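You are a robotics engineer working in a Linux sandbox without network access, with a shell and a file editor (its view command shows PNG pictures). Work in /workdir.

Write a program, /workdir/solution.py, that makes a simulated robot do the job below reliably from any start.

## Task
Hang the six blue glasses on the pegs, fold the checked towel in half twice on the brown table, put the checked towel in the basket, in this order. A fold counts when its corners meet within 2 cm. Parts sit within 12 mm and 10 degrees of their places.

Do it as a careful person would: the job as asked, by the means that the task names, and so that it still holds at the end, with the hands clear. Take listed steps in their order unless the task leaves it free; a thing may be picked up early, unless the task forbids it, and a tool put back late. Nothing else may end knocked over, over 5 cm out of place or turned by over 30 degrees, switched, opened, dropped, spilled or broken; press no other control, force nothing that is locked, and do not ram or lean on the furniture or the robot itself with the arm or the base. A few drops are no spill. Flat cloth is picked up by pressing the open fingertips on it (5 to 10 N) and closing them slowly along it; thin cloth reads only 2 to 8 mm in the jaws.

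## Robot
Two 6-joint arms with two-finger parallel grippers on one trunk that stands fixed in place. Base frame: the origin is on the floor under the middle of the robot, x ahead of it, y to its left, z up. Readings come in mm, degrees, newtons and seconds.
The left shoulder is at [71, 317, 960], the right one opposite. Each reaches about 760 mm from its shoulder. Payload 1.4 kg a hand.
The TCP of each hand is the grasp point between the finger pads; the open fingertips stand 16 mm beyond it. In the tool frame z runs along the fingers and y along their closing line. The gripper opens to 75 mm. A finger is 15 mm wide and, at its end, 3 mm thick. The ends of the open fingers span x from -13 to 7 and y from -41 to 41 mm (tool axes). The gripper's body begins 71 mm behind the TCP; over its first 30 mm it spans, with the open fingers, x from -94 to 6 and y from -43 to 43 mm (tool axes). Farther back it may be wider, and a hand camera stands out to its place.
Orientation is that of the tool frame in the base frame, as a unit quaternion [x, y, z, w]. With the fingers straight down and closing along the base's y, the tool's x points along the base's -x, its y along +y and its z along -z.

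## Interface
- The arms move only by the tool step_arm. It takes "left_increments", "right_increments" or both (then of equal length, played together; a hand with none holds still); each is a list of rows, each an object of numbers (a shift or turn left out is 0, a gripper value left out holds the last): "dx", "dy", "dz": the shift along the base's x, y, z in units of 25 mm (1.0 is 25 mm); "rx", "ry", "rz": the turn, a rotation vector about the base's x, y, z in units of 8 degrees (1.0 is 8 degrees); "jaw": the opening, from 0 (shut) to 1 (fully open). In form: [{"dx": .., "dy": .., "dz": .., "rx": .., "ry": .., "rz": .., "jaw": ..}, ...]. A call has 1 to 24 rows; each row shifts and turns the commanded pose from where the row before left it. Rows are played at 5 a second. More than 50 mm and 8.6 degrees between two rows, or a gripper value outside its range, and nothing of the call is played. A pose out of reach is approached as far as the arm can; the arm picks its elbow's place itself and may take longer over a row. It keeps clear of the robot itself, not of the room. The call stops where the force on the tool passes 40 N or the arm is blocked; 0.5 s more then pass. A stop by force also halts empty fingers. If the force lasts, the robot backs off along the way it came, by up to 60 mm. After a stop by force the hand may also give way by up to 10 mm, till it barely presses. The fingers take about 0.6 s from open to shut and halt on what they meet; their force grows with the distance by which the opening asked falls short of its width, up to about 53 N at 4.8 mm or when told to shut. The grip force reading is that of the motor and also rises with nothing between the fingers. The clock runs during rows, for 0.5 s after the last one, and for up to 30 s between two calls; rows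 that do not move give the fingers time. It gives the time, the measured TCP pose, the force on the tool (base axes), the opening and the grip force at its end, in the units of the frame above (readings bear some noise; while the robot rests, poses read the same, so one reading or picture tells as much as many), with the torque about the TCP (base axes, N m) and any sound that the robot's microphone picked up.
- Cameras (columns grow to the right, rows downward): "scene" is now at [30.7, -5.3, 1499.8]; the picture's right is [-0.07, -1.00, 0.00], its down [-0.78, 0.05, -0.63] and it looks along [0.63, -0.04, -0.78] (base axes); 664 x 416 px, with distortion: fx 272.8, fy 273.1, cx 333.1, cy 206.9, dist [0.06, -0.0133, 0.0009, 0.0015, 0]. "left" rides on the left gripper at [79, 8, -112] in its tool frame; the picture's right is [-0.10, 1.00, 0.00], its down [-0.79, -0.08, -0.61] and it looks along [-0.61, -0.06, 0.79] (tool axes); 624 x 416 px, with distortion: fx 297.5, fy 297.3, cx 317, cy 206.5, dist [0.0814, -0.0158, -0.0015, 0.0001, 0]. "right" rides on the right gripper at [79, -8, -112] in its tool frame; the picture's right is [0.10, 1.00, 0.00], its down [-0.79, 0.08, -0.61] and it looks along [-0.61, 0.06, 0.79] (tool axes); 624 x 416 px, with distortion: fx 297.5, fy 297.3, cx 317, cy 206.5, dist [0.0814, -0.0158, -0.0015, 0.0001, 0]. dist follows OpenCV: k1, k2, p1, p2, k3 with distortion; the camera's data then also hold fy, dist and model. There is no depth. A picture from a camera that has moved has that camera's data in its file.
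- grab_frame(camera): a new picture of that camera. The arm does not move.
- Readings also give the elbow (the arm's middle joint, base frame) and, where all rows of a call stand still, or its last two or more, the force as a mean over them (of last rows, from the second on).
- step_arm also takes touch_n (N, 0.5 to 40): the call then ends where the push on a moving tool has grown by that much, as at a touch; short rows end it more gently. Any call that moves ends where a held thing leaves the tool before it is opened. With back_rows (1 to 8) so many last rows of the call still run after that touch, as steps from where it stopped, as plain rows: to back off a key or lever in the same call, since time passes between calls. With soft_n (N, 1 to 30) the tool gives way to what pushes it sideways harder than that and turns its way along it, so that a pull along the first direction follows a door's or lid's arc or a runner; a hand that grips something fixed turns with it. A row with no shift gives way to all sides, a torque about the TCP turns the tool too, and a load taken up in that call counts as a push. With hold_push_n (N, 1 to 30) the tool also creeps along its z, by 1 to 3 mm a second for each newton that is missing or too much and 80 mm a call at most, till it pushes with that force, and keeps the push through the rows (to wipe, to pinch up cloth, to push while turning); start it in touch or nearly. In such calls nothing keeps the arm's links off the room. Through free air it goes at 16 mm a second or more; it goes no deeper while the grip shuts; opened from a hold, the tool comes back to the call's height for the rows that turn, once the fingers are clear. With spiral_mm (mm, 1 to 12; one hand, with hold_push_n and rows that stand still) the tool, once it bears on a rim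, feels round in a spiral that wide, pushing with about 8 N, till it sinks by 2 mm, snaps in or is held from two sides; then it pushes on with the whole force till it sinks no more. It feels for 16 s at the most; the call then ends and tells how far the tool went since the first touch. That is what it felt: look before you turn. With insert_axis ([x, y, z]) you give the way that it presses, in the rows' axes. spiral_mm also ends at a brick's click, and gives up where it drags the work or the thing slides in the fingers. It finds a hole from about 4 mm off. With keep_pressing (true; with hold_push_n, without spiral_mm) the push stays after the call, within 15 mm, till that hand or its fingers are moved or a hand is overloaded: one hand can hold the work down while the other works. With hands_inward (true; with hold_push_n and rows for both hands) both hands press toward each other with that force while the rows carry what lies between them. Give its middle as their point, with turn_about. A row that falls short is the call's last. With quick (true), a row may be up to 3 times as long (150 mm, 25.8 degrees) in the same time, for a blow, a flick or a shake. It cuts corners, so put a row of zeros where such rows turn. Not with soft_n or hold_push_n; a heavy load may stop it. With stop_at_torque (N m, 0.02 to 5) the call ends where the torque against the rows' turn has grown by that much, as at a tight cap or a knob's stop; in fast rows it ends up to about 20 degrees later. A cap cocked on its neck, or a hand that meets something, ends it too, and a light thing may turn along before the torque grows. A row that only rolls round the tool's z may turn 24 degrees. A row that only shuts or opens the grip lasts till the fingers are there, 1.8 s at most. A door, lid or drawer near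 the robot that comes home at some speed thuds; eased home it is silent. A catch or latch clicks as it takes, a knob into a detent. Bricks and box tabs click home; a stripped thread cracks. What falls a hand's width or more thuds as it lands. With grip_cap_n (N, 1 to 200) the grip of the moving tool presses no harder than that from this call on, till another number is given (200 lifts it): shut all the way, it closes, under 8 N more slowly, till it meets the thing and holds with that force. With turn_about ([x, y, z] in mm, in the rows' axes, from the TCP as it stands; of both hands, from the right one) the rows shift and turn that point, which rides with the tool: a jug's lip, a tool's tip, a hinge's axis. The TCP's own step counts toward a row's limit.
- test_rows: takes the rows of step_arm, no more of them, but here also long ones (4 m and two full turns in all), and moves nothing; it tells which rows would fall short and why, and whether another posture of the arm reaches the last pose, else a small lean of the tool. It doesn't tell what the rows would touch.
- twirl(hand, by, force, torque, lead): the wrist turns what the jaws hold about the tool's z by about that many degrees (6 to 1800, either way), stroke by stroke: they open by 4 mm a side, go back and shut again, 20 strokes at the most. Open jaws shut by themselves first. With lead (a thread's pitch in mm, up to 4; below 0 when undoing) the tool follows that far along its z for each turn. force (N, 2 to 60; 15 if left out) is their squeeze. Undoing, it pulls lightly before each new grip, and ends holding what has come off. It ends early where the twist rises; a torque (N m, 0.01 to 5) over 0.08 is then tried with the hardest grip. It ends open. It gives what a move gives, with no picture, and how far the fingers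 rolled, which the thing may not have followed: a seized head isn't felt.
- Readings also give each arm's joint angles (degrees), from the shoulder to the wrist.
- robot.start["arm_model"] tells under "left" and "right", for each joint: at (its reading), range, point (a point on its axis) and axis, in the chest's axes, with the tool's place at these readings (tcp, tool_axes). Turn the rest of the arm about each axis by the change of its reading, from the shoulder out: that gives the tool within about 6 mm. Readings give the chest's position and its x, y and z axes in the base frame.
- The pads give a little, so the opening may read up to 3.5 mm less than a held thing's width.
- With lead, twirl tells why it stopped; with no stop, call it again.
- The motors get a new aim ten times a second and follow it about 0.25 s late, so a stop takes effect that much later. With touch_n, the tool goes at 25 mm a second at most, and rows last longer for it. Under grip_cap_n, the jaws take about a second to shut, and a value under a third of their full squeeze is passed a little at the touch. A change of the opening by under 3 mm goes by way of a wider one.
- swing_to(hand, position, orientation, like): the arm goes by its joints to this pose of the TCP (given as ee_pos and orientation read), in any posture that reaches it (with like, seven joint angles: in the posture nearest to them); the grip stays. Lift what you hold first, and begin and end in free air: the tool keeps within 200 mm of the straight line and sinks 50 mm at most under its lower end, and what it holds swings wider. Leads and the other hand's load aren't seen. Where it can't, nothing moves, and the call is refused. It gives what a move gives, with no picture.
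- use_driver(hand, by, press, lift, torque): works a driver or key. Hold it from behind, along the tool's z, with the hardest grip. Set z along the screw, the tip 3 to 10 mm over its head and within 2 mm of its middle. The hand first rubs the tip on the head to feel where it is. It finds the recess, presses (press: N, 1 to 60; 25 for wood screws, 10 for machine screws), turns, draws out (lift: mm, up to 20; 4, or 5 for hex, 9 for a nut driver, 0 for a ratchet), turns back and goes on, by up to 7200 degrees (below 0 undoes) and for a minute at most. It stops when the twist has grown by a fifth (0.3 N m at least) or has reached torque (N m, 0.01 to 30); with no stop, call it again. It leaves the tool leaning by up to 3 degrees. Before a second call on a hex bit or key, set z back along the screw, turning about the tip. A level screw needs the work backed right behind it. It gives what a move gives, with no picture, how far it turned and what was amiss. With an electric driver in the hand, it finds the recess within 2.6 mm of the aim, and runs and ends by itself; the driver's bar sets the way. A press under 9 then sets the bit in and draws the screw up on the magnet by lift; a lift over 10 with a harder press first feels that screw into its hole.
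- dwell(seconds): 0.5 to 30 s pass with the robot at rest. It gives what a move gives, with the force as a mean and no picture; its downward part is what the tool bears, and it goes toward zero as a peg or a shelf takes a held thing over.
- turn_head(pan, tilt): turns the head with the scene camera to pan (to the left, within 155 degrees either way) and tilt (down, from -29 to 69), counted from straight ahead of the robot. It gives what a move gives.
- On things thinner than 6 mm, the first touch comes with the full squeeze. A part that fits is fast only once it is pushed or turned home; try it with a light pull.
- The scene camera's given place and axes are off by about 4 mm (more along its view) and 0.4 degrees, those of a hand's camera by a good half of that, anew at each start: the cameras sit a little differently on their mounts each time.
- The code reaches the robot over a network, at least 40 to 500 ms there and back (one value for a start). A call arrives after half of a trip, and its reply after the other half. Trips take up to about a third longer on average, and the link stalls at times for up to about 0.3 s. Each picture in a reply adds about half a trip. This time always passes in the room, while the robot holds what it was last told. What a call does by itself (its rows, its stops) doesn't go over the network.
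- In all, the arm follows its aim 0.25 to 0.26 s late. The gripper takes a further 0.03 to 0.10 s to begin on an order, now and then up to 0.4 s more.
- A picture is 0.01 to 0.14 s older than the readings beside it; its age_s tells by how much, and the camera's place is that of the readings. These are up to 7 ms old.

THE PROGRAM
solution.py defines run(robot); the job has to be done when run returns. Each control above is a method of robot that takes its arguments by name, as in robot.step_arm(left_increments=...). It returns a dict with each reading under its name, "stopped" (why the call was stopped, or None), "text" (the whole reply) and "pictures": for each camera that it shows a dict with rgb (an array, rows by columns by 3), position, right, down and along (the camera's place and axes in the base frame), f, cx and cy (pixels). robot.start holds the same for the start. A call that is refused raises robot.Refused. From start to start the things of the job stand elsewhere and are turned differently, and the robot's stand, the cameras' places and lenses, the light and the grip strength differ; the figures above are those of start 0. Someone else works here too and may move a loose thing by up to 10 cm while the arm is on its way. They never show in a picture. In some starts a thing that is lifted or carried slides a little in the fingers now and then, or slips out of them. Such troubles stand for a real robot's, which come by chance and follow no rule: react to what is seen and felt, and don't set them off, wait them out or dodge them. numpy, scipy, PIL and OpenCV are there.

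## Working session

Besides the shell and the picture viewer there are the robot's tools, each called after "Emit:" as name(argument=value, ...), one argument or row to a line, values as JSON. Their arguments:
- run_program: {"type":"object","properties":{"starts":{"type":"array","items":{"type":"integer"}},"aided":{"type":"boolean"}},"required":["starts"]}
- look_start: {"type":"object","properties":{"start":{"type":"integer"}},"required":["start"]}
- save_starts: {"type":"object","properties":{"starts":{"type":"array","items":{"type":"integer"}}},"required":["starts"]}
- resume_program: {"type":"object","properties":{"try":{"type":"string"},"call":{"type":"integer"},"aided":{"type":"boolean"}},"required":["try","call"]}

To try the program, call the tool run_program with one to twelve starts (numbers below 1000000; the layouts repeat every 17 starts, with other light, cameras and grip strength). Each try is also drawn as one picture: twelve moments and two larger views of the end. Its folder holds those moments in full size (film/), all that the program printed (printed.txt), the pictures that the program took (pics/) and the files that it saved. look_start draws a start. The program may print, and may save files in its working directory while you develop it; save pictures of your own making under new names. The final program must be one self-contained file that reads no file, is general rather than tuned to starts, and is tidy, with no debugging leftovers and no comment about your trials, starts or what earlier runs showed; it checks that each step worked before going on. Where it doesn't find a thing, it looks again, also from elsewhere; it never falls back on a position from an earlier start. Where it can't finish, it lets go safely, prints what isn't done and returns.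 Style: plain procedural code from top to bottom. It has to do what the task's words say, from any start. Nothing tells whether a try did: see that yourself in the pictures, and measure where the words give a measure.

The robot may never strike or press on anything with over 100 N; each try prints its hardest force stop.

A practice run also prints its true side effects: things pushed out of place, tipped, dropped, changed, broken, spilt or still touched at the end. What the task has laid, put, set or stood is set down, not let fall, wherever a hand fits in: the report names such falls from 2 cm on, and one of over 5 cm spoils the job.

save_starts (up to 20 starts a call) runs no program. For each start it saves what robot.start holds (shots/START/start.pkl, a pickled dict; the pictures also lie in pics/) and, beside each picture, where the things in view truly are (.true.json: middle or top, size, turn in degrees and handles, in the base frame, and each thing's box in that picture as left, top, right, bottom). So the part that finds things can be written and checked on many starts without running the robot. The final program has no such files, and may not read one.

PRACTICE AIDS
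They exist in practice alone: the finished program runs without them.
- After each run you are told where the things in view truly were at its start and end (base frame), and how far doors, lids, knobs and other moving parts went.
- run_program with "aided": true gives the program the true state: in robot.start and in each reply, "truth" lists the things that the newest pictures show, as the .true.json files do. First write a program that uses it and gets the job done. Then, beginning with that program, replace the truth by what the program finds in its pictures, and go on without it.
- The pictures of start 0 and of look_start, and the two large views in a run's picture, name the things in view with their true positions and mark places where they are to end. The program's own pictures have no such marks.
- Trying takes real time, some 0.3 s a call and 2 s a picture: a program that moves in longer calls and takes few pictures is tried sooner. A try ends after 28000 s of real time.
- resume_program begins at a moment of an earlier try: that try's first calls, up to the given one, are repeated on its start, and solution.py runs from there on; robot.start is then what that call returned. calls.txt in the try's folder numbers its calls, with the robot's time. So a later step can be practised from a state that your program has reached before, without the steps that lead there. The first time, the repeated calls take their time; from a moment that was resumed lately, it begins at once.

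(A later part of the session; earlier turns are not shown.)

View /workdir/runs/035_start174/film.png

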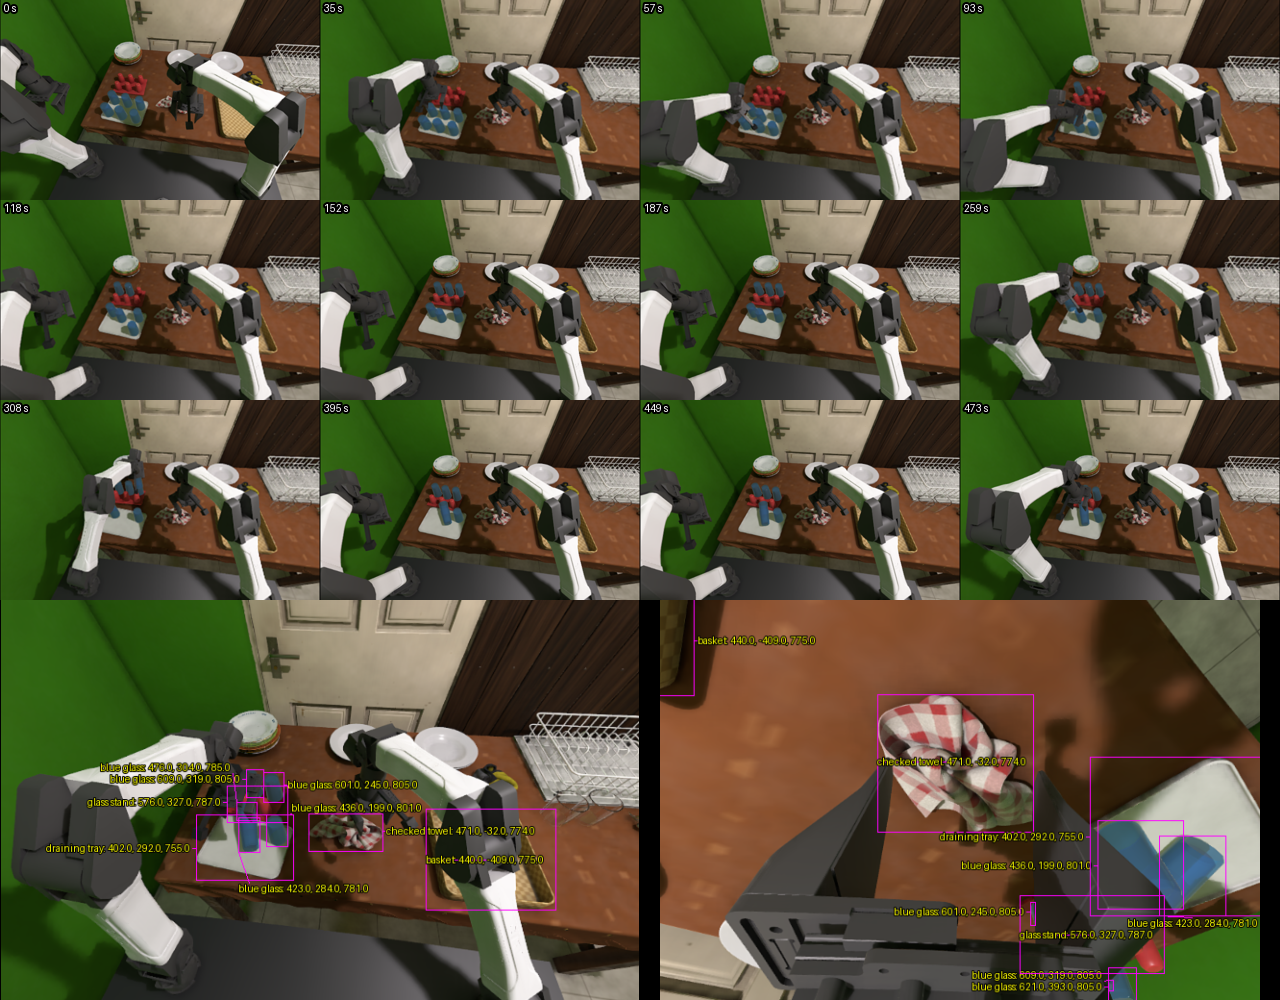

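```bash
cd /workdir/dev; ls parts; wc -l parts/*; cat build.py; cat parts/p1*
```

```text
p1_arm.py
p2_cam.py
p3_glass.py
p4_towel_see.py
p5_towel_hold.py
p6_fold.py
p7_basket.py
p9_run.py
z_dbg.py
  357 parts/p1_arm.py
  308 parts/p2_cam.py
  333 parts/p3_glass.py
  215 parts/p4_towel_see.py
  524 parts/p5_towel_hold.py
  173 parts/p6_fold.py
   41 parts/p7_basket.py
   49 parts/p9_run.py
  112 parts/z_dbg.py
 2112 total
import sys,glob,re
def source(extra=None,final=False):
    files=sorted(glob.glob('/workdir/dev/parts/p*.py'))
    if extra: files=[f for f in files if 'p9' not in f]+[extra]
    s=''.join(open(f).read() for f in files)
    if final: return ''.join(l for l in s.splitlines(True) if '#DBG' not in l)
    if not re.search(r'^def run\(',s,re.M): s+='\ndef run(robot): pass\n'
    return s+open('/workdir/dev/parts/z_dbg.py').read()
if __name__=='__main__':
    a=sys.argv[1:] 
    s=source(final=True) if a==['final'] else source(a[0] if a else None)
    compile(s,'solution.py','exec'); open('/workdir/solution.py','w').write(s)
"""Hang six glasses on their pegs, spread and fold the towel twice, lay it in the basket.

Lengths are in mm and angles in degrees, in the robot's base frame.
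A pose is a pair (place of the fingertips, rotation matrix of the tool).
"""
import itertools
from contextlib import suppress
from types import SimpleNamespace

import cv2
import numpy as np
from scipy import ndimage as ndi
from scipy.optimize import minimize
from scipy.spatial.transform import Rotation

HANDS = ("left", "right")
OTHER = {"left": "right", "right": "left"}
SIDES = {"left": 1, "right": -1}
TABLE = 750.0
UP = np.array([0.0, 0.0, 1.0])
TIP = np.array([5.0, 0.0, 16.0])                            # fingertips in the tool frame
CAMERA = np.array([80.0, 0.0, -135.0])                      # a hand's camera, from the fingertips
TRUNK = (192.0, 892.0)                                      # x and z within which a camera meets the trunk
FULL_JAW = 75.0
POSTURE = np.array([0.0, 30.0, 88.0, 38.0, 90.0, 0.0])      # usual joint angles at work
ELBOW_BEND = 31.0                                           # a straighter arm reads false forces
FRICTION = np.array([0.22, 1.0, 1.0, 0.98, 0.76, 0.85])     # how far each joint trails its aim
DROOP = np.array([0.0, -0.1, 0.2, 0.15, 0.1, 0.05])         # where it rests without friction
STIFFNESS = np.array([80.0, 80.0, 80.0, 10.0, 10.0, 10.0])  # N m per radian

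bot = SimpleNamespace()


class Trouble(Exception):
    """A step cannot be finished."""


class Miss(Exception):
    """One attempt at a step went wrong; another may work."""


# ---------------------------------------------------------------- geometry

def unit(v):
    return np.asarray(v, float) / (np.linalg.norm(v) + 1e-12)


def dist(a, b):
    return float(np.linalg.norm(np.asarray(a, float) - b))


def at(xy, z):
    return np.array([xy[0], xy[1], z], float)


def heading(v):
    return float(np.degrees(np.arctan2(v[1], v[0])))


def toward(angle):
    return np.array([np.cos(np.radians(angle)), np.sin(np.radians(angle))])


def wrap(angle, period=360.0):
    return (angle + period / 2) % period - period / 2


def turn(vector):
    """Rotation matrix of a rotation vector given in degrees."""
    return cv2.Rodrigues(np.radians(np.asarray(vector, float)))[0]


def turn_between(a, b):
    """Rotation vector, in degrees, that takes the axes a to the axes b."""
    return np.degrees(Rotation.from_matrix(b @ a.T).as_rotvec())


def tool(azimuth, tilt, roll=0.0):
    """Fingers that lean from straight down by tilt, toward azimuth."""
    return turn([0, 0, azimuth]) @ turn([0, 180 - tilt, 0]) @ turn([0, 0, roll])


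# ---------------------------------------------------------------- kinematics

def read_arm_model(start, hand):
    model = start["arm_model"][hand]
    chest, axes = np.array(start["chest position"]), np.array(start["chest axes"]).T
    used = [i for i, (low, high) in enumerate(model["range"]) if high > low]
    tool_axes = Rotation.from_matrix(axes @ np.array(model["tool_axes"]).T).as_matrix()
    return SimpleNamespace(
        used=used, zero=np.array(model["at"])[used], range=np.array(model["range"])[used].T,
        points=np.array(model["point"])[used] @ axes.T + chest,
        axes=np.array([unit(axes @ model["axis"][i]) for i in used]),
        tip=axes @ model["tcp"] + chest + tool_axes @ TIP, tool=tool_axes,
        side=np.zeros(6),       # which way each joint last turned, from -1 to 1
        errors=np.zeros(24))    # offset, gain and play of the joints, error of the camera's mount


def chain(hand, q):
    """Pose at the joint angles q, and a point and the axis of each joint."""
    arm = bot.arm[hand]
    R, shift, points, axes = np.eye(3), np.zeros(3), [], []
    for point, axis, angle in zip(arm.points, arm.axes, q - arm.zero):
        points.append(R @ point + shift)
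        axes.append(R @ axis)
        step = turn(axis * angle)
        shift, R = shift + R @ (point - step @ point), R @ step
    return R @ arm.tip + shift, R @ arm.tool, np.array(points), np.array(axes)


def forward(hand, q):
    """Pose at the joint angles q, and the joints' Jacobian (per radian)."""
    tip, R, points, axes = chain(hand, q)
    return tip, R, np.c_[np.cross(axes, tip - points), axes].T


def arm_balls(hand, q):
    """Centres and radii of balls that cover an arm, its gripper's body and its camera."""
    tip, R, points, _ = chain(hand, q)
    spine = [*points[1:5], tip - 135 * R[:, 2]]
    balls = [(a + (b - a) * s, 52) for a, b in zip(spine, spine[1:]) for s in np.linspace(0, 1, 6)]
    balls.append((points[2] + 0.15 * (points[3] - points[2]), 68))
    balls += [(tip + R @ offset, radius) for offset, radius in (
        ((-40, 25, -105), 42), ((-40, -25, -105), 42), ((-5, 0, -50), 28),
        ((40, 0, -150), 22), (CAMERA, 26))]
    return np.array([np.r_[centre, radius] for centre, radius in balls])


def true_joints(q, side, errors):
    """The angles at which the joints truly stand when they read q."""
    return q + errors[:6] + errors[6:12] * (q - POSTURE) / 50 - errors[12:18] * side


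def read_joints(angles, side, errors):
    """What the joints read when they truly stand at these angles."""
    return POSTURE + (angles - true_joints(POSTURE, side, errors)) / (1 + errors[6:12] / 50)


def bearing(hand, p):
    return heading(np.asarray(p)[:2] - bot.arm[hand].points[0, :2])


def inverse(hand, pose, q=None, margin=3.0):
    """True joint angles for a pose, and by how much they fall short of it."""
    arm = bot.arm[hand]
    if q is None:
        q = np.r_[bearing(hand, pose[0]) * arm.axes[0, 2], POSTURE[1:]]
    low, high = true_joints(arm.range + [[margin], [-margin]], 0, arm.errors)
    low[2] = ELBOW_BEND + 1.5 * margin
    weight = np.array([1, 1, 1, 150, 150, 150.0])
    for _ in range(40):
        p, R, J = forward(hand, q)
        miss = weight * np.r_[pose[0] - p, np.radians(turn_between(R, pose[1]))]
        if np.linalg.norm(miss) < 0.1:
            break
        J = J * weight[:, None]
        step = np.degrees(np.linalg.solve(J.T @ J + 50 * np.eye(6), J.T @ miss))
        stuck = ((q <= low) & (step < 0)) | ((q >= high) & (step > 0))
        if stuck.any():
            J[:, stuck] = 0
            step = np.degrees(np.linalg.solve(J.T @ J + 50 * np.eye(6), J.T @ miss))
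        if np.abs(step).max() < 0.005:
            break
        q = np.clip(q + step * min(1.0, 20 / np.abs(step).max()), low, high)
    return q, float(np.linalg.norm(miss))


def reaches(hand, pose, margin=6.0):
    camera = pose[0] + pose[1] @ CAMERA
    if dist(camera[:2], bot.arm[hand].points[0, :2]) < 104 or (camera[0] < TRUNK[0] and camera[2] < TRUNK[1]):
        return False
    return inverse(hand, pose, margin=margin)[1] < 1


def leaned(hand, p, R):
    """The pose at p with the axes R, leaned outward or inward no more than the arm needs."""
    across = np.cross(at(toward(bearing(hand, p)), 0), UP)
    poses = [(np.asarray(p, float), turn(across * lean) @ R) for lean in
             [*range(0, 80, 5), -8, -16, -24, -32]]
    return next((pose for pose in poses if reaches(hand, pose)), poses[9])


def arms_gap(goals):
    """The gap between the two arms at these joint angles; an arm without any stays where it is."""
    a, b = (arm_balls(hand, goals.get(hand, bot.arm[hand].goal)) for hand in HANDS)
    return (np.linalg.norm(a[:, None, :3] - b[:, :3], axis=2) - a[:, 3:] - b[:, 3]).min()


def clearance(poses):
    return arms_gap({hand: inverse(hand, pose)[0] for hand, pose in poses.items()})


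def joints(hand):
    return np.array(bot.now[hand + "_joint angles"], float)[bot.arm[hand].used]


def angles(hand):
    return true_joints(joints(hand), bot.arm[hand].side, bot.arm[hand].errors)


def where(hand):
    """The true pose of a hand."""
    return forward(hand, angles(hand))[:2]


def width(hand):
    return bot.now[hand + "_width"]


# ---------------------------------------------------------------- motion

def connect(robot):
    bot.robot, bot.now = robot, robot.start
    bot.arm = {hand: read_arm_model(robot.start, hand) for hand in HANDS}
    bot.head_error = np.zeros(6)
    bot.balance = {}
    for hand in HANDS:
        restart_aim(hand, joints(hand), False)


def restart_aim(hand, sent, unsure):
    """Take the place where a hand stands as its aim; sent is what its motors were last told."""
    arm = bot.arm[hand]
    arm.sent, arm.unsure, arm.goal = sent, unsure, angles(hand)
    arm.aim, arm.push = where(hand), np.zeros(3)


def send(targets, jaws=None, **options):
    """Play joint targets, one a row, as the shifts and turns that step_arm takes."""
    count = max(len(qs) for qs in targets.values())
    for first in range(0, count, 24):
        rows = {}
        for hand, qs in targets.items():
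            arm = bot.arm[hand]
            poses = [forward(hand, q)[:2] for q in [arm.sent] + qs[first:first + 24]]
            arm.sent = qs[first:first + 24][-1]
            rows[hand + "_increments"] = []
            for i, ((p0, R0), (p1, R1)) in enumerate(zip(poses, poses[1:])):
                change = np.r_[(p1 - R1 @ TIP - p0 + R0 @ TIP) / 25, turn_between(R0, R1) / 8]
                row = dict(zip(("dx", "dy", "dz", "rx", "ry", "rz"), change.tolist()))
                if jaws and hand in jaws:
                    row["jaw"] = float(np.broadcast_to(jaws[hand], count)[first + i]) / FULL_JAW
                rows[hand + "_increments"].append(row)
        bot.now = bot.robot.step_arm(**rows, **options)
        dbg_call(targets)  #DBG
        if bot.now["stopped"] or "out of reach" in bot.now["text"]:
            for hand in targets:
                restart_aim(hand, joints(hand), True)
            raise Miss(bot.now["stopped"] or "an arm fell short of its pose")


def spring(hand, q, force):
    """How far the aim of the soft joints must lie beyond q to press with this force."""
    return np.degrees(forward(hand, q)[2][:3].T @ force / 1000 / STIFFNESS)


def fit_rows(targets, jaws):
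    """Put rows between those that shift or turn more than a row may."""
    count = len(next(iter(targets.values())))
    parts = np.ones(count, int)
    for hand, qs in targets.items():
        poses = [forward(hand, q)[:2] for q in [bot.arm[hand].sent] + qs]
        for i, ((p0, R0), (p1, R1)) in enumerate(zip(poses, poses[1:])):
            size = max(dist(p0, p1) / 45, np.linalg.norm(turn_between(R0, R1)) / 8.2)
            parts[i] = max(parts[i], int(size) + 1)
    for hand, qs in targets.items():
        before = [bot.arm[hand].sent] + qs
        targets[hand] = [a + (b - a) * (k + 1) / n
                         for a, b, n in zip(before, qs, parts) for k in range(n)]
    return targets, {hand: np.repeat(np.broadcast_to(jaw, count), parts)
                     for hand, jaw in (jaws or {}).items()}


def follow(paths, jaws=None, push=None, **options):
    """Lead the hands along lists of poses, with the joints' friction made up for."""
    goals = {hand: list(itertools.accumulate(path, lambda q, pose: inverse(hand, pose, q)[0], initial=bot.arm[hand].goal))
             for hand, path in paths.items()}
    gaps = [arms_gap(dict(zip(goals, row))) for row in zip(*goals.values())]
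    dbg_follow(paths, goals, gaps)  #DBG
    if min(gaps) < min(4, gaps[0] - 3):
        raise Miss("the arms would touch each other")
    targets = {}
    for hand, path in paths.items():
        arm = bot.arm[hand]
        force = np.zeros(3) if push is None else np.asarray(push[hand], float)
        targets[hand] = []
        for row, q in enumerate(goals[hand][1:], 1):
            arm.side = np.clip(arm.side + (q - arm.goal) / 0.3, -1, 1)
            share = min(1.0, row / min(3, len(path)))
            sent = (read_joints(q, arm.side, arm.errors) + FRICTION * arm.side - DROOP
                    + spring(hand, q, arm.push + (force - arm.push) * share))
            targets[hand].append(np.clip(sent, arm.range[0] + 2.5, arm.range[1] - 2.5))
            arm.goal = q
        arm.aim, arm.push = path[-1], force
    send(*fit_rows(targets, jaws), **options)


def blend(a, b, share):
    return a[0] + (b[0] - a[0]) * share, turn(turn_between(a[1], b[1]) * share) @ a[1]


def travel(routes, step=35.0, jaws=None, rest=0, **options):
    """Move the hands together in straight legs through poses; step is the mm a row."""
    paths = {hand: [] for hand in routes}
    for leg in range(len(next(iter(routes.values())))):
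        ends = {hand: (paths[hand][-1] if leg else bot.arm[hand].aim, route[leg])
                for hand, route in routes.items()}
        count = int(max(max(dist(a[0], b[0]) / step,
                            np.linalg.norm(turn_between(a[1], b[1])) / 6.5)
                        for a, b in ends.values())) + 1
        for hand, (a, b) in ends.items():
            paths[hand] += [blend(a, b, (i + 1) / count) for i in range(count)]
    follow({hand: path + path[-1:] * rest for hand, path in paths.items()}, jaws, **options)


def go(hand, *route, jaw=None, **options):
    travel({hand: route}, jaws=None if jaw is None else {hand: jaw}, **options)


def raised(pose, by):
    return pose[0] + UP * by, pose[1]


def settle(hands, within=2.5, tries=2):
    """Nudge the joints that keep the hands off their aim."""
    for _ in range(tries):
        targets = {}
        for hand in hands:
            arm = bot.arm[hand]
            p, R, J = forward(hand, angles(hand))
            if dist(p, arm.aim[0]) < within and np.linalg.norm(turn_between(R, arm.aim[1])) < within:
                continue
            miss, held = arm.goal - angles(hand), arm.sent + DROOP - joints(hand)
            onward = miss * arm.side > 0.5 * np.abs(miss)
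            effect = np.radians(np.abs(miss)) * np.maximum(np.linalg.norm(J[:3], axis=0), 80)
            off = effect > np.where(onward, 0.8, 1.4)
            arm.side = np.where(off, np.sign(miss), arm.side)
            lead = np.where(onward, held, 0.8 * FRICTION * arm.side)
            sent = read_joints(arm.goal, arm.side, arm.errors) + lead - DROOP
            targets[hand] = [np.where(off, sent, arm.sent)] * 3
        if not targets:
            return
        send(*fit_rows(targets, None))


def set_jaws(jaws, rows=3):
    """Move the fingers evenly to these openings while the arms keep their aim and push."""
    steps = {hand: np.r_[np.clip(np.linspace(width(hand), jaw, rows + 1)[1:], 0, FULL_JAW), jaw]
             for hand, jaw in jaws.items()}
    # Rows that stand quite still would each wait for the fingers, so the wrist rolls a little.
    rolls = [np.r_[0, 0, 0, 0, 0, 0.3 * ((rows - row) % 2 if row < rows else 0)] for row in range(1, rows + 2)]
    send({hand: [bot.arm[hand].sent + roll for roll in rolls] for hand in jaws}, steps)


def lag(hand):
    """How far a hand stands from its aim."""
    return where(hand)[0] - bot.arm[hand].aim[0]
```

```bash
cd /workdir/dev; cat parts/p6*
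```

```text
# ---------------------------------------------------------------- folding the towel

PATIENCE, GIVE_UP = 1400.0, 2300.0      # seconds after which the checks are eased, and after which nothing new is begun
TOP_PLY = 132.0                         # how far from the near hem the first fold is taken
HALVES = np.array([136.0, 186.0])       # breadth and length of an evenly folded towel
EAR = 14.0                              # a corner that lacks more than this is tucked in
INSET, OUTSIDE = 45.0, 9.0              # where a finger comes down to gather an end: how far along it, and how far off it


def lenience():
    return np.interp(bot.now["clock"], (PATIENCE, GIVE_UP), (1, 2))


def framed_ends(length, breadth, least_area):
    """About where the ends of the towel are. It has to lie square before the robot, with about this size."""
    frame = frame_of(see_towel())
    dbg("frame", frame.long, frame.short, "area", frame.area, "filled", frame.filled, heading(frame.across))  #DBG
    if abs(frame.long - length) > 34 or frame.short > breadth + 50 or frame.area < least_area or frame.across[0] < 0.85:
        raise Miss("the towel does not lie as it should")
    return {hand: SimpleNamespace(corner=frame.middle + (side * frame.along * frame.long - frame.across * frame.short) / 2,
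                                  out=frame.across, inward=-side * frame.along) for hand, side in SIDES.items()}


def viewing_pose(hand, end):
    """The pose from which a hand's camera sees a corner from close by."""
    p = at(on_end(end, 12, 8), TABLE + 200)
    for _ in range(3):
        pose = leaned(hand, p, tool(heading(end.out), 0))
        camera, along = pose[0] + pose[1] @ CAMERA, pose[1][:, 2]
        p = p + at(on_end(end, -66, 8), TABLE) - camera - along * (TABLE - camera[2]) / along[2]
    return pose


def look_at_ends(ends):
    """The ends of the towel as the hands' own cameras see them."""
    move_through({hand: viewing_pose(hand, end) for hand, end in ends.items()},
                 step=44, rest=2, jaws={hand: FULL_JAW for hand in ends})
    ends = {hand: end_near(towel_map(look(hand), on_end(end, 60, 60), 200, 1.0, THICK[bot.folds]), end)
            for hand, end in ends.items()}
    dbg("ENDS", {hand: round(float(end.ear), 1) for hand, end in ends.items()}, dbg_corners(ends))  #DBG
    return ends


def look_at_end(hand, end):
    return look_at_ends({hand: end})[hand]


def flat_ends(breadth, least_area):
    """The ends of the open or doubled towel, whose near edge has to lie flat from corner to corner."""
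    ends = look_at_ends(framed_ends(LONG + 2, breadth, least_area))
    lack = LONG - dist(*(end.corner for end in ends.values()))
    dbg("FLAT lack", lack)  #DBG
    if not -20 < lack < 14 * lenience() or any(end.ear > EAR * lenience() for end in ends.values()):
        raise Miss("the towel does not lie flat")
    return ends


def fold_lengthwise(ends):
    """Lift the open towel near the middles of its ends, and lay it down doubled with the near half on top."""
    dbg_top()  #DBG
    bot.margins = {hand: end.margins for hand, end in ends.items()}
    points = {hand: on_end(end, TOP_PLY, HEM_DEPTH) for hand, end in ends.items()}
    poses = poses_at(points, {hand: end.out for hand, end in ends.items()}, OPENING, 30)
    come_over(poses, OPENING)
    pinch(poses)
    span, drop = max(dist(*points.values()), LONG - 2 * HEM_DEPTH) - 4, SHORT - TOP_PLY - OPENING / 2
    axes = {hand: turn([0, 0, bot.site.yaw - heading(end.out)]) @ poses[hand][1] for hand, end in ends.items()}

    def carry(*places, **options):
        move_through(*[abreast(out, height, span, axes) for out, height in places], **options)
        check_hold(HANDS)

    move_through(lifted(aims(HANDS), 50), abreast(SHORT / 2, drop + 40, span, axes), step=20, rest=1)
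    carry((170, drop + 10), (130, 0.5 * drop), (10, 0.5 * drop), (-10, drop + 25), (-30, drop + 10), step=20, rest=2)
    carry((70, 0.58 * drop), (150, 32), (170, 12), step=14, rest=2)
    let_go(HANDS, 30)
    bot.folds, bot.set_back = 1, 12


def top_corner(end, margins):
    """Where on an end the corner of the top ply lies, whose stripes have these margins."""
    expected = np.array([11, 6])
    return expected + wrap(end.margins - margins - expected, CHECK)


def ply_gap(hand, end):
    """The way from the top ply's corner to that of the lower one, which stands out under it."""
    top = top_corner(end, bot.margins[hand])
    low = edge_level(end.line[:, ::-1], 0, max(top[0] - 9, 3), top[0] - 4) if top[0] > 11 else 0
    dbg_ply(hand, end, top, low)  #DBG
    return -top[0] * end.out + 0.6 * (low - top[1]) * end.inward


def true_up(ends):
    """Slide the top ply of the doubled towel till its corners lie on the lower ones. Gives the ends."""
    for tries, near_enough in enumerate((11, 13, 17 * lenience())):
        gaps = {hand: ply_gap(hand, end) for hand, end in ends.items()}
        gaps = {hand: gap for hand, gap in gaps.items() if np.linalg.norm(gap) > near_enough}
        if not gaps:
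            return ends
        if tries < 2:
            rub({hand: on_end(ends[hand], *top_corner(ends[hand], bot.margins[hand]) + (20, 22)) for hand in gaps},
                {hand: 1.3 * gap for hand, gap in gaps.items()})
            ends = look_at_ends(ends)
    raise Miss("the corners of the first fold do not meet")


def scoop(hand, end, opening, roll):
    """Take all plies of an end: one finger pins them, the other gathers them up from outside.

    Gives the tool's axes, and how much of the end stands up between the fingers."""
    point = on_end(end, INSET, opening / 2 - OUTSIDE)
    R = poses_at({hand: point}, {hand: end.inward}, opening, 30)[hand][1]
    dbg("scoop", hand, "az", heading(R[:, 1]) - 90, "tilt", np.degrees(np.arccos(min(1, -R[2, 2]))), "roll", roll); dbg_sub("before", end)  #DBG
    inward = unit(R[:2, 1]) * np.sign(R[:2, 1] @ end.inward)
    pose = finger_pose(point, TABLE, turn(np.cross(at(inward, 0), UP) * roll) @ R)
    come_over({hand: pose}, opening)
    pinch({hand: pose}, {hand: inward * (opening / 2 + 6)}, 9.0)
    dbg_sub("scooped", end); look(hand)  #DBG
    return R, opening - OUTSIDE


def lay_end_down(hand, point, outward, height, R):
    """Let go of an end that stands up between the fingers, and sweep it down flat."""
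    go(hand, carried(hand, point, height + 14, R), step=15, rest=2)
    settle([hand], within=3, tries=1)
    go(hand, carried(hand, point, height, R), step=6, rest=1)
    check_hold([hand])
    frame = SimpleNamespace(corner=point, inward=-outward, out=np.array([outward[1], -outward[0]]) * np.sign(outward[1])); dbg_sub("down", frame); look(hand)  #DBG
    set_jaws({hand: 22})
    sweep = next((by for by in (50, 42, 34) if finger_room(carried(hand, point + outward * by, height, R), 22) > 2), 26)
    go(hand, carried(hand, point + outward * sweep, height, R), step=7, rest=1)
    dbg_sub(f"swept {sweep}", frame)  #DBG
    withdraw([hand])


def fold_across(ends):
    """Take the left end of the doubled towel, draw the towel clear of the basket, and lay that end on the right one."""
    park(["right"])
    source, target = ends["left"], ends["right"]
    disagreement = look_at_end("left", target).corner - target.corner
    R, flap = scoop("left", source, OPENING, 2)
    start = on_end(source, INSET, flap)
    gap = np.linalg.norm(rim(bot.basket, BASKET, 0)[:, :2] - on_end(target, INSET, 0), axis=1).min()
    pull = np.clip(max(62 - gap, -150 - target.corner[1]), 20, 130)
    while pull > 20 and finger_room(carried("left", start - source.inward * pull, 26, R), 0) < 8:
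        pull -= 10
    start = start - source.inward * pull
    dbg("pull", pull, "gap", gap, "disagreement", disagreement)  #DBG
    go("left", carried("left", start, 26, R), step=12, rest=2)
    check_hold(["left"])
    look("left")  #DBG
    target.corner = target.corner + target.inward * pull
    target = look_at_end("right", target)
    park(["right"])
    R = turn([0, 0, heading(target.out) - heading(source.out)]) @ R
    goal = on_end(target, INSET - 8, flap - 4) + np.clip(disagreement, -12, 12)
    dbg_sub("pulled", target)  #DBG
    go("left", *[carried("left", start + (goal - start) * share, height, R)
                 for share, height in ((0.22, 75), (0.5, 125), (0.85, 78))], step=15)
    lay_end_down("left", goal, -target.inward, 15, R)
    dbg_sub("FOLD2", target)  #DBG
    bot.folds = 2


def look_at_folded():
    """The open end of the twice folded towel, and about how far apart its corners lie."""
    end = look_at_end("right", framed_ends(LONG / 2 + 12, HALVES[0], 0.2)["right"])
    top = top_corner(end, bot.margins["left"] * (-1, 1) + (SHORT, 0))
    dbg_pad(end, top)  #DBG
    return end, max(np.linalg.norm(top), 1.4 * end.ear)
```

```bash
cd /workdir/dev; cat parts/p7* parts/p9* parts/z_dbg*
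```

```text
# ---------------------------------------------------------------- putting the towel in the basket

FLOOR = 4.0                     # of the basket, above the table


def put_in_basket(end):
    """Take the folded towel by its open end, draw it over the basket's rim and lay it down inside."""
    R, flap = scoop("right", end, 52.0, 5)
    start, tail = on_end(end, INSET, flap), LONG / 2 - flap
    go("right", carried("right", start - end.inward * 30, 80, R), step=14, rest=1)
    dbg_sub("lifted", end); look("right")  #DBG
    check_hold(["right"])
    bot.basket = find_basket(look("scene"))
    way, out = toward(bot.basket[2] - 90), toward(bot.basket[2])
    R = turn([0, 0, heading(out) - heading(end.out)]) @ R
    wall = bot.basket[:2] - way * (BASKET[1] - 4)
    wall = wall + out * np.clip((start - wall) @ out, -55, 10)
    go("right", *[carried("right", wall + way * along, height, R)
                  for along, height in ((0, 80), (90, 72), (tail + 45, 50))], step=14)
    goal = wall + way * (tail + 30)
    frame = SimpleNamespace(corner=goal + way * flap - out * INSET, out=out, inward=-way); dbg_sub("over", frame); look("right")  #DBG
    if dbg_pick("basket release", "press", "press", "sweep") == "sweep": return lay_end_down("right", goal, way, FLOOR + 8, R), dbg_sub("BASKET", frame)  #DBG
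    pose = carried("right", goal, FLOOR + 8, R)
    go("right", raised(pose, 12), pose, step=8)
    check_hold(["right"])
    follow({"right": [pose] * 2}, push={"right": -UP * 4})
    slide({"right": way * 24}, 4, 52, rows=7)
    dbg_sub("opened", frame)  #DBG
    withdraw(["right"])
    dbg_sub("BASKET", frame)  #DBG


def look_in_basket():
    """About how far apart the corners of the towel lie, which has to be within the basket."""
    frame = frame_of(see_towel())
    dbg("BASKET frame", frame.long, frame.short, "area", frame.area, "filled", frame.filled, in_box(frame.corners, bot.basket, BASKET, 5))  #DBG
    if not in_box(frame.corners, bot.basket, BASKET, 5):
        raise Miss("the towel is not in the basket")
    return look_at_folded()[1]


# ---------------------------------------------------------------- the job

def fold_and_stow():
    """Spread the towel, fold it twice and lay it in the basket; where a check fails, begin with spreading again."""
    bot.folds, bot.set_back, bot.basket, bot.dice = 0, 0, None, np.random.default_rng(0)
    bot.dice = np.random.default_rng(int(abs(bot.arm["left"].errors.sum()) * 1e6))  #DBG
    make_room()
    failed_lifts = 0
    while bot.now["clock"] < GIVE_UP:
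        if dbg_late(): raise Trouble("late")  #DBG
        try:
            failed_lifts += 1
            spread(see_towel(), skip=(failed_lifts - 1) // 2)
            failed_lifts = 0
            fold_lengthwise(flat_ends(SHORT, 0.68))
            if dbg_late(1): raise Trouble("late")  #DBG
            fold_across(true_up(flat_ends(HALVES[0], 0.4)))
            end, stagger = look_at_folded()
            stagger = 0 if dbg_spread() < 45 else 99  #DBG
            if stagger > 18 * lenience():
                raise Miss("the corners of the second fold do not meet")
            put_in_basket(end)
            stagger = look_in_basket()
            dbg("DONE", bot.now["clock"], stagger); continue  #DBG
            if stagger < 20 * lenience():
                return
        except Miss as miss:
            dbg("MISS", miss)  #DBG
            recover()
        except Exception: dbg_crash(); recover()  #DBG
    raise Trouble("the towel does not lie neatly folded in the basket")


def run(robot):
    connect(robot)
    left_to_do = ["hanging the glasses", "folding the towel and putting it in the basket"]
    try:
        survey()
        hang_glasses()
        left_to_do.pop(0)
        park()
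        dbg_mark("glasses")  #DBG
        fold_and_stow()
        park()
    except (Trouble, Miss, robot.Refused) as trouble:
        dbg("TROUBLE", repr(trouble))  #DBG
        print(f"Not done: {'; '.join(left_to_do)} ({trouble}).")

# ---- development only
import time, pickle
np.set_printoptions(precision=1, suppress=True, linewidth=200)
DBG=SimpleNamespace(log=[],t0=time.time(),calls=0,file=None,truth={},echo=False,pics=0)
def dbg(*a):
    s=' '.join(str(np.round(x,2) if isinstance(x,float) else x) for x in a)
    if DBG.echo: print(s)
    if DBG.file: DBG.file.write(s+'\n'); DBG.file.flush()
def dbg_call(targets):
    r=bot.now
    extra=[l[:150] for l in r['text'].split('\n') if 'reach' in l or 'sound' in l or 'heard' in l or 'thud' in l or 'clear' in l]
    s=f"   [{DBG.calls}] t={r['clock']} real={time.time()-DBG.t0:.0f} {r['stopped'] or ''} {' '.join(extra)}"
    for h in targets:
        p,R=where(h); a=bot.arm[h]
        s+=f" {h[0]}:{p} off{p-a.aim[0]} rot{turn_between(a.aim[1],R)} held{a.sent+DROOP-joints(h)} F{r[h+'_contact_force']} w{r[h+'_width']}/{r[h+'_finger_force']}"
    dbg(s)
def truth(name): return DBG.truth.get(name)
def dbg_save(name,img): cv2.imwrite(f'dbg_{DBG.calls:03d}_{name}.png',img)
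class Proxy:
    def __init__(s,r):
        s.r=r; s.start=r.start; s.Refused=r.Refused; s.keep('start',{},r.start)
    def keep(s,name,kw,r):
        gl=[t for t in r.get('truth') or [] if t['name']=='blue glass']
        for t in r.get('truth') or []: DBG.truth[t['name']]=t
        if gl: DBG.truth['glasses']=gl
        rec={k:v for k,v in r.items() if k not in('pictures','text')}
        rec['pictures']={c:dict(p,rgb=cv2.imencode('.png',p['rgb'])[1]) for c,p in (r.get('pictures') or {}).items()}
        cal={h:(a.errors.copy(),a.side.copy(),a.sent.copy(),a.goal.copy()) for h,a in bot.arm.items()} if hasattr(bot,'arm') else None
        DBG.log.append(dict(call=DBG.calls,name=name,kw=kw,r=rec,cal=cal,head=getattr(bot,'head_error',None)))
    def __getattr__(s,name):
        def f(**kw):
            r=getattr(s.r,name)(**kw); DBG.calls+=1; s.keep(name,kw,r)
            if name=='grab_frame':
                t=[t for t in r.get('truth') or [] if t['name']=='checked towel']
                dbg(f"   [{DBG.calls}] look {kw['camera']}",*([np.array(t[0]['own_corners']).astype(int).tolist(),t[0]['lies_open'],t[0]['top_z']] if t else []))
            return r
        return f
def dbg_mark(name,**extra):
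    keep={k:v for k,v in vars(bot).items() if k not in('robot','views','first_scene')}
    pickle.dump((DBG.calls,keep,DBG.truth,extra),open(f'mark_{name}.pkl','wb')); dbg('MARK',name,'call',DBG.calls)
def dbg_resume(robot,run,name):
    DBG.calls,keep,DBG.truth,extra=pickle.load(open(f'/workdir/runs/{run}/mark_{name}.pkl','rb'))
    vars(bot).update(keep); bot.robot=robot; return extra
def dbg_restore(robot,run,call):
    dbg_resume(robot,run,'glasses'); DBG.calls=call
    e=[e for e in pickle.load(open(f'/workdir/runs/{run}/log.pkl','rb')) if e['call']<=call]
    bot.now=[x['r'] for x in e if 'clock' in x['r']][-1]
    for h,a in bot.arm.items():
        a.errors,a.side,a.sent,a.goal=e[-1]['cal'][h]; a.aim=forward(h,a.goal)[:2]; a.push=np.zeros(3)
_run=run
def run(robot):
    DBG.file=open('log.txt','w'); DBG.t0=time.time()
    try: _run(Proxy(robot))
    except Exception as e:
        import traceback; dbg('CRASH',traceback.format_exc()); print('CRASH',repr(e)[:100])
    finally:
        dbg('END real',time.time()-DBG.t0); pickle.dump(DBG.log,open('log.pkl','wb'))
DBG.force={}
def dbg_pick(name,*options):
    x=DBG.force.get(name,options[bot.dice.integers(len(options))]); dbg('VARIANT',name,x); return x
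def true_corners():
    t=truth('checked towel'); return np.array(t['own_corners']) if t else None
def dbg_corners(ends):
    c=true_corners()
    if c is None: return ''
    out={}
    for h,e in ends.items():
        d=(c[:,:2]-e.corner)@np.c_[e.out,e.inward]; out[h]=[np.round(x).astype(int).tolist() for x in d if np.linalg.norm(x)<60]
    return out
def dbg_top():
    c=true_corners()
    if c is not None: bot.top_ply=list(np.argsort(c[:,0])[:2])
def true_plies():
    c=true_corners()
    if c is None or not hasattr(bot,'top_ply'): return None
    return [dict(zip(HANDS,sorted(x[:,:2],key=lambda p:-p[1]))) for x in (c[bot.top_ply],np.delete(c,bot.top_ply,0))]
def dbg_ply(hand,end,top,low):
    t=true_plies(); A=np.c_[end.out,end.inward]
    try: br=edge_level(end.line,140,40,110)
    except Miss: br=0
    dbg('GAP',hand,'top',top,'low',low,'breadth',br,'ear',end.ear,*(['true diff',(t[0][hand]-t[1][hand])@A,'low',(t[1][hand]-end.corner)@A] if t else []))
def dbg_pad(end,top):
    def lv(*a):
        try: return edge_level(*a)
        except Miss: return 0
    dbg('PAD top',top,'ear',end.ear,'breadth',lv(end.line,146,25,80),lv(end.line,146,90,150),'length',lv(end.line[:,::-1],195,20,60),lv(end.line[:,::-1],195,60,110)); dbg_sub('pad',end)
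DBG.cheat=True; DBG.limit=3200; DBG.memo={}
def dbg_late(more=0): return time.time()-DBG.t0>DBG.limit+250*more
def dbg_follow(paths,goals,gaps):
    for h,path in paths.items():
        short=max(dist(forward(h,q)[0],p[0]) for q,p in zip(goals[h][1:],path))
        if short>5: dbg('SHORT',h,path[-1][0],short)
    if min(gaps)<10: dbg('NEAR',min(gaps),gaps[0],gaps[-1])
def dbg_spread():
    c=true_corners()
    return 0 if c is None else max(dist(a[:2],b[:2]) for a,b in itertools.combinations(c,2))
def dbg_sub(label,end):
    c=true_corners()
    if c is None: return
    order=getattr(bot,'top_ply',[0,1]); order=list(order)+[i for i in range(4) if i not in order]
    dbg('SUB',label,np.c_[(c[order,:2]-end.corner)@np.c_[end.out,end.inward],c[order,2]-750].round().astype(int).tolist(),'spread',round(dbg_spread()),'top',truth('checked towel')['top_z'])
def dbg_holds(label,span):
    c=true_corners()
    if c is not None: dbg(label,'span',span,{h:(int(np.linalg.norm(c-where(h)[0],axis=1).argmin()),round(np.linalg.norm(c-where(h)[0],axis=1).min())) for h in HANDS})
def score(label):
    c=true_corners()
    if c is None: return dbg('SCORE',label,'t',bot.now['clock'])
    t=truth('checked towel'); pairs=list(itertools.combinations(c,2))
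    dbg('SCORE',label,'t',bot.now['clock'],'xy',round(max(dist(a[:2],b[:2]) for a,b in pairs)),'xyz',round(max(dist(a,b) for a,b in pairs)),'rel',(c-[*c[:,:2].mean(0).round(),750]).astype(int).tolist(),'open',t['lies_open'],'top',t['top_z'])
def dbg_crash():
    import traceback; dbg('CRASH',traceback.format_exc())
```

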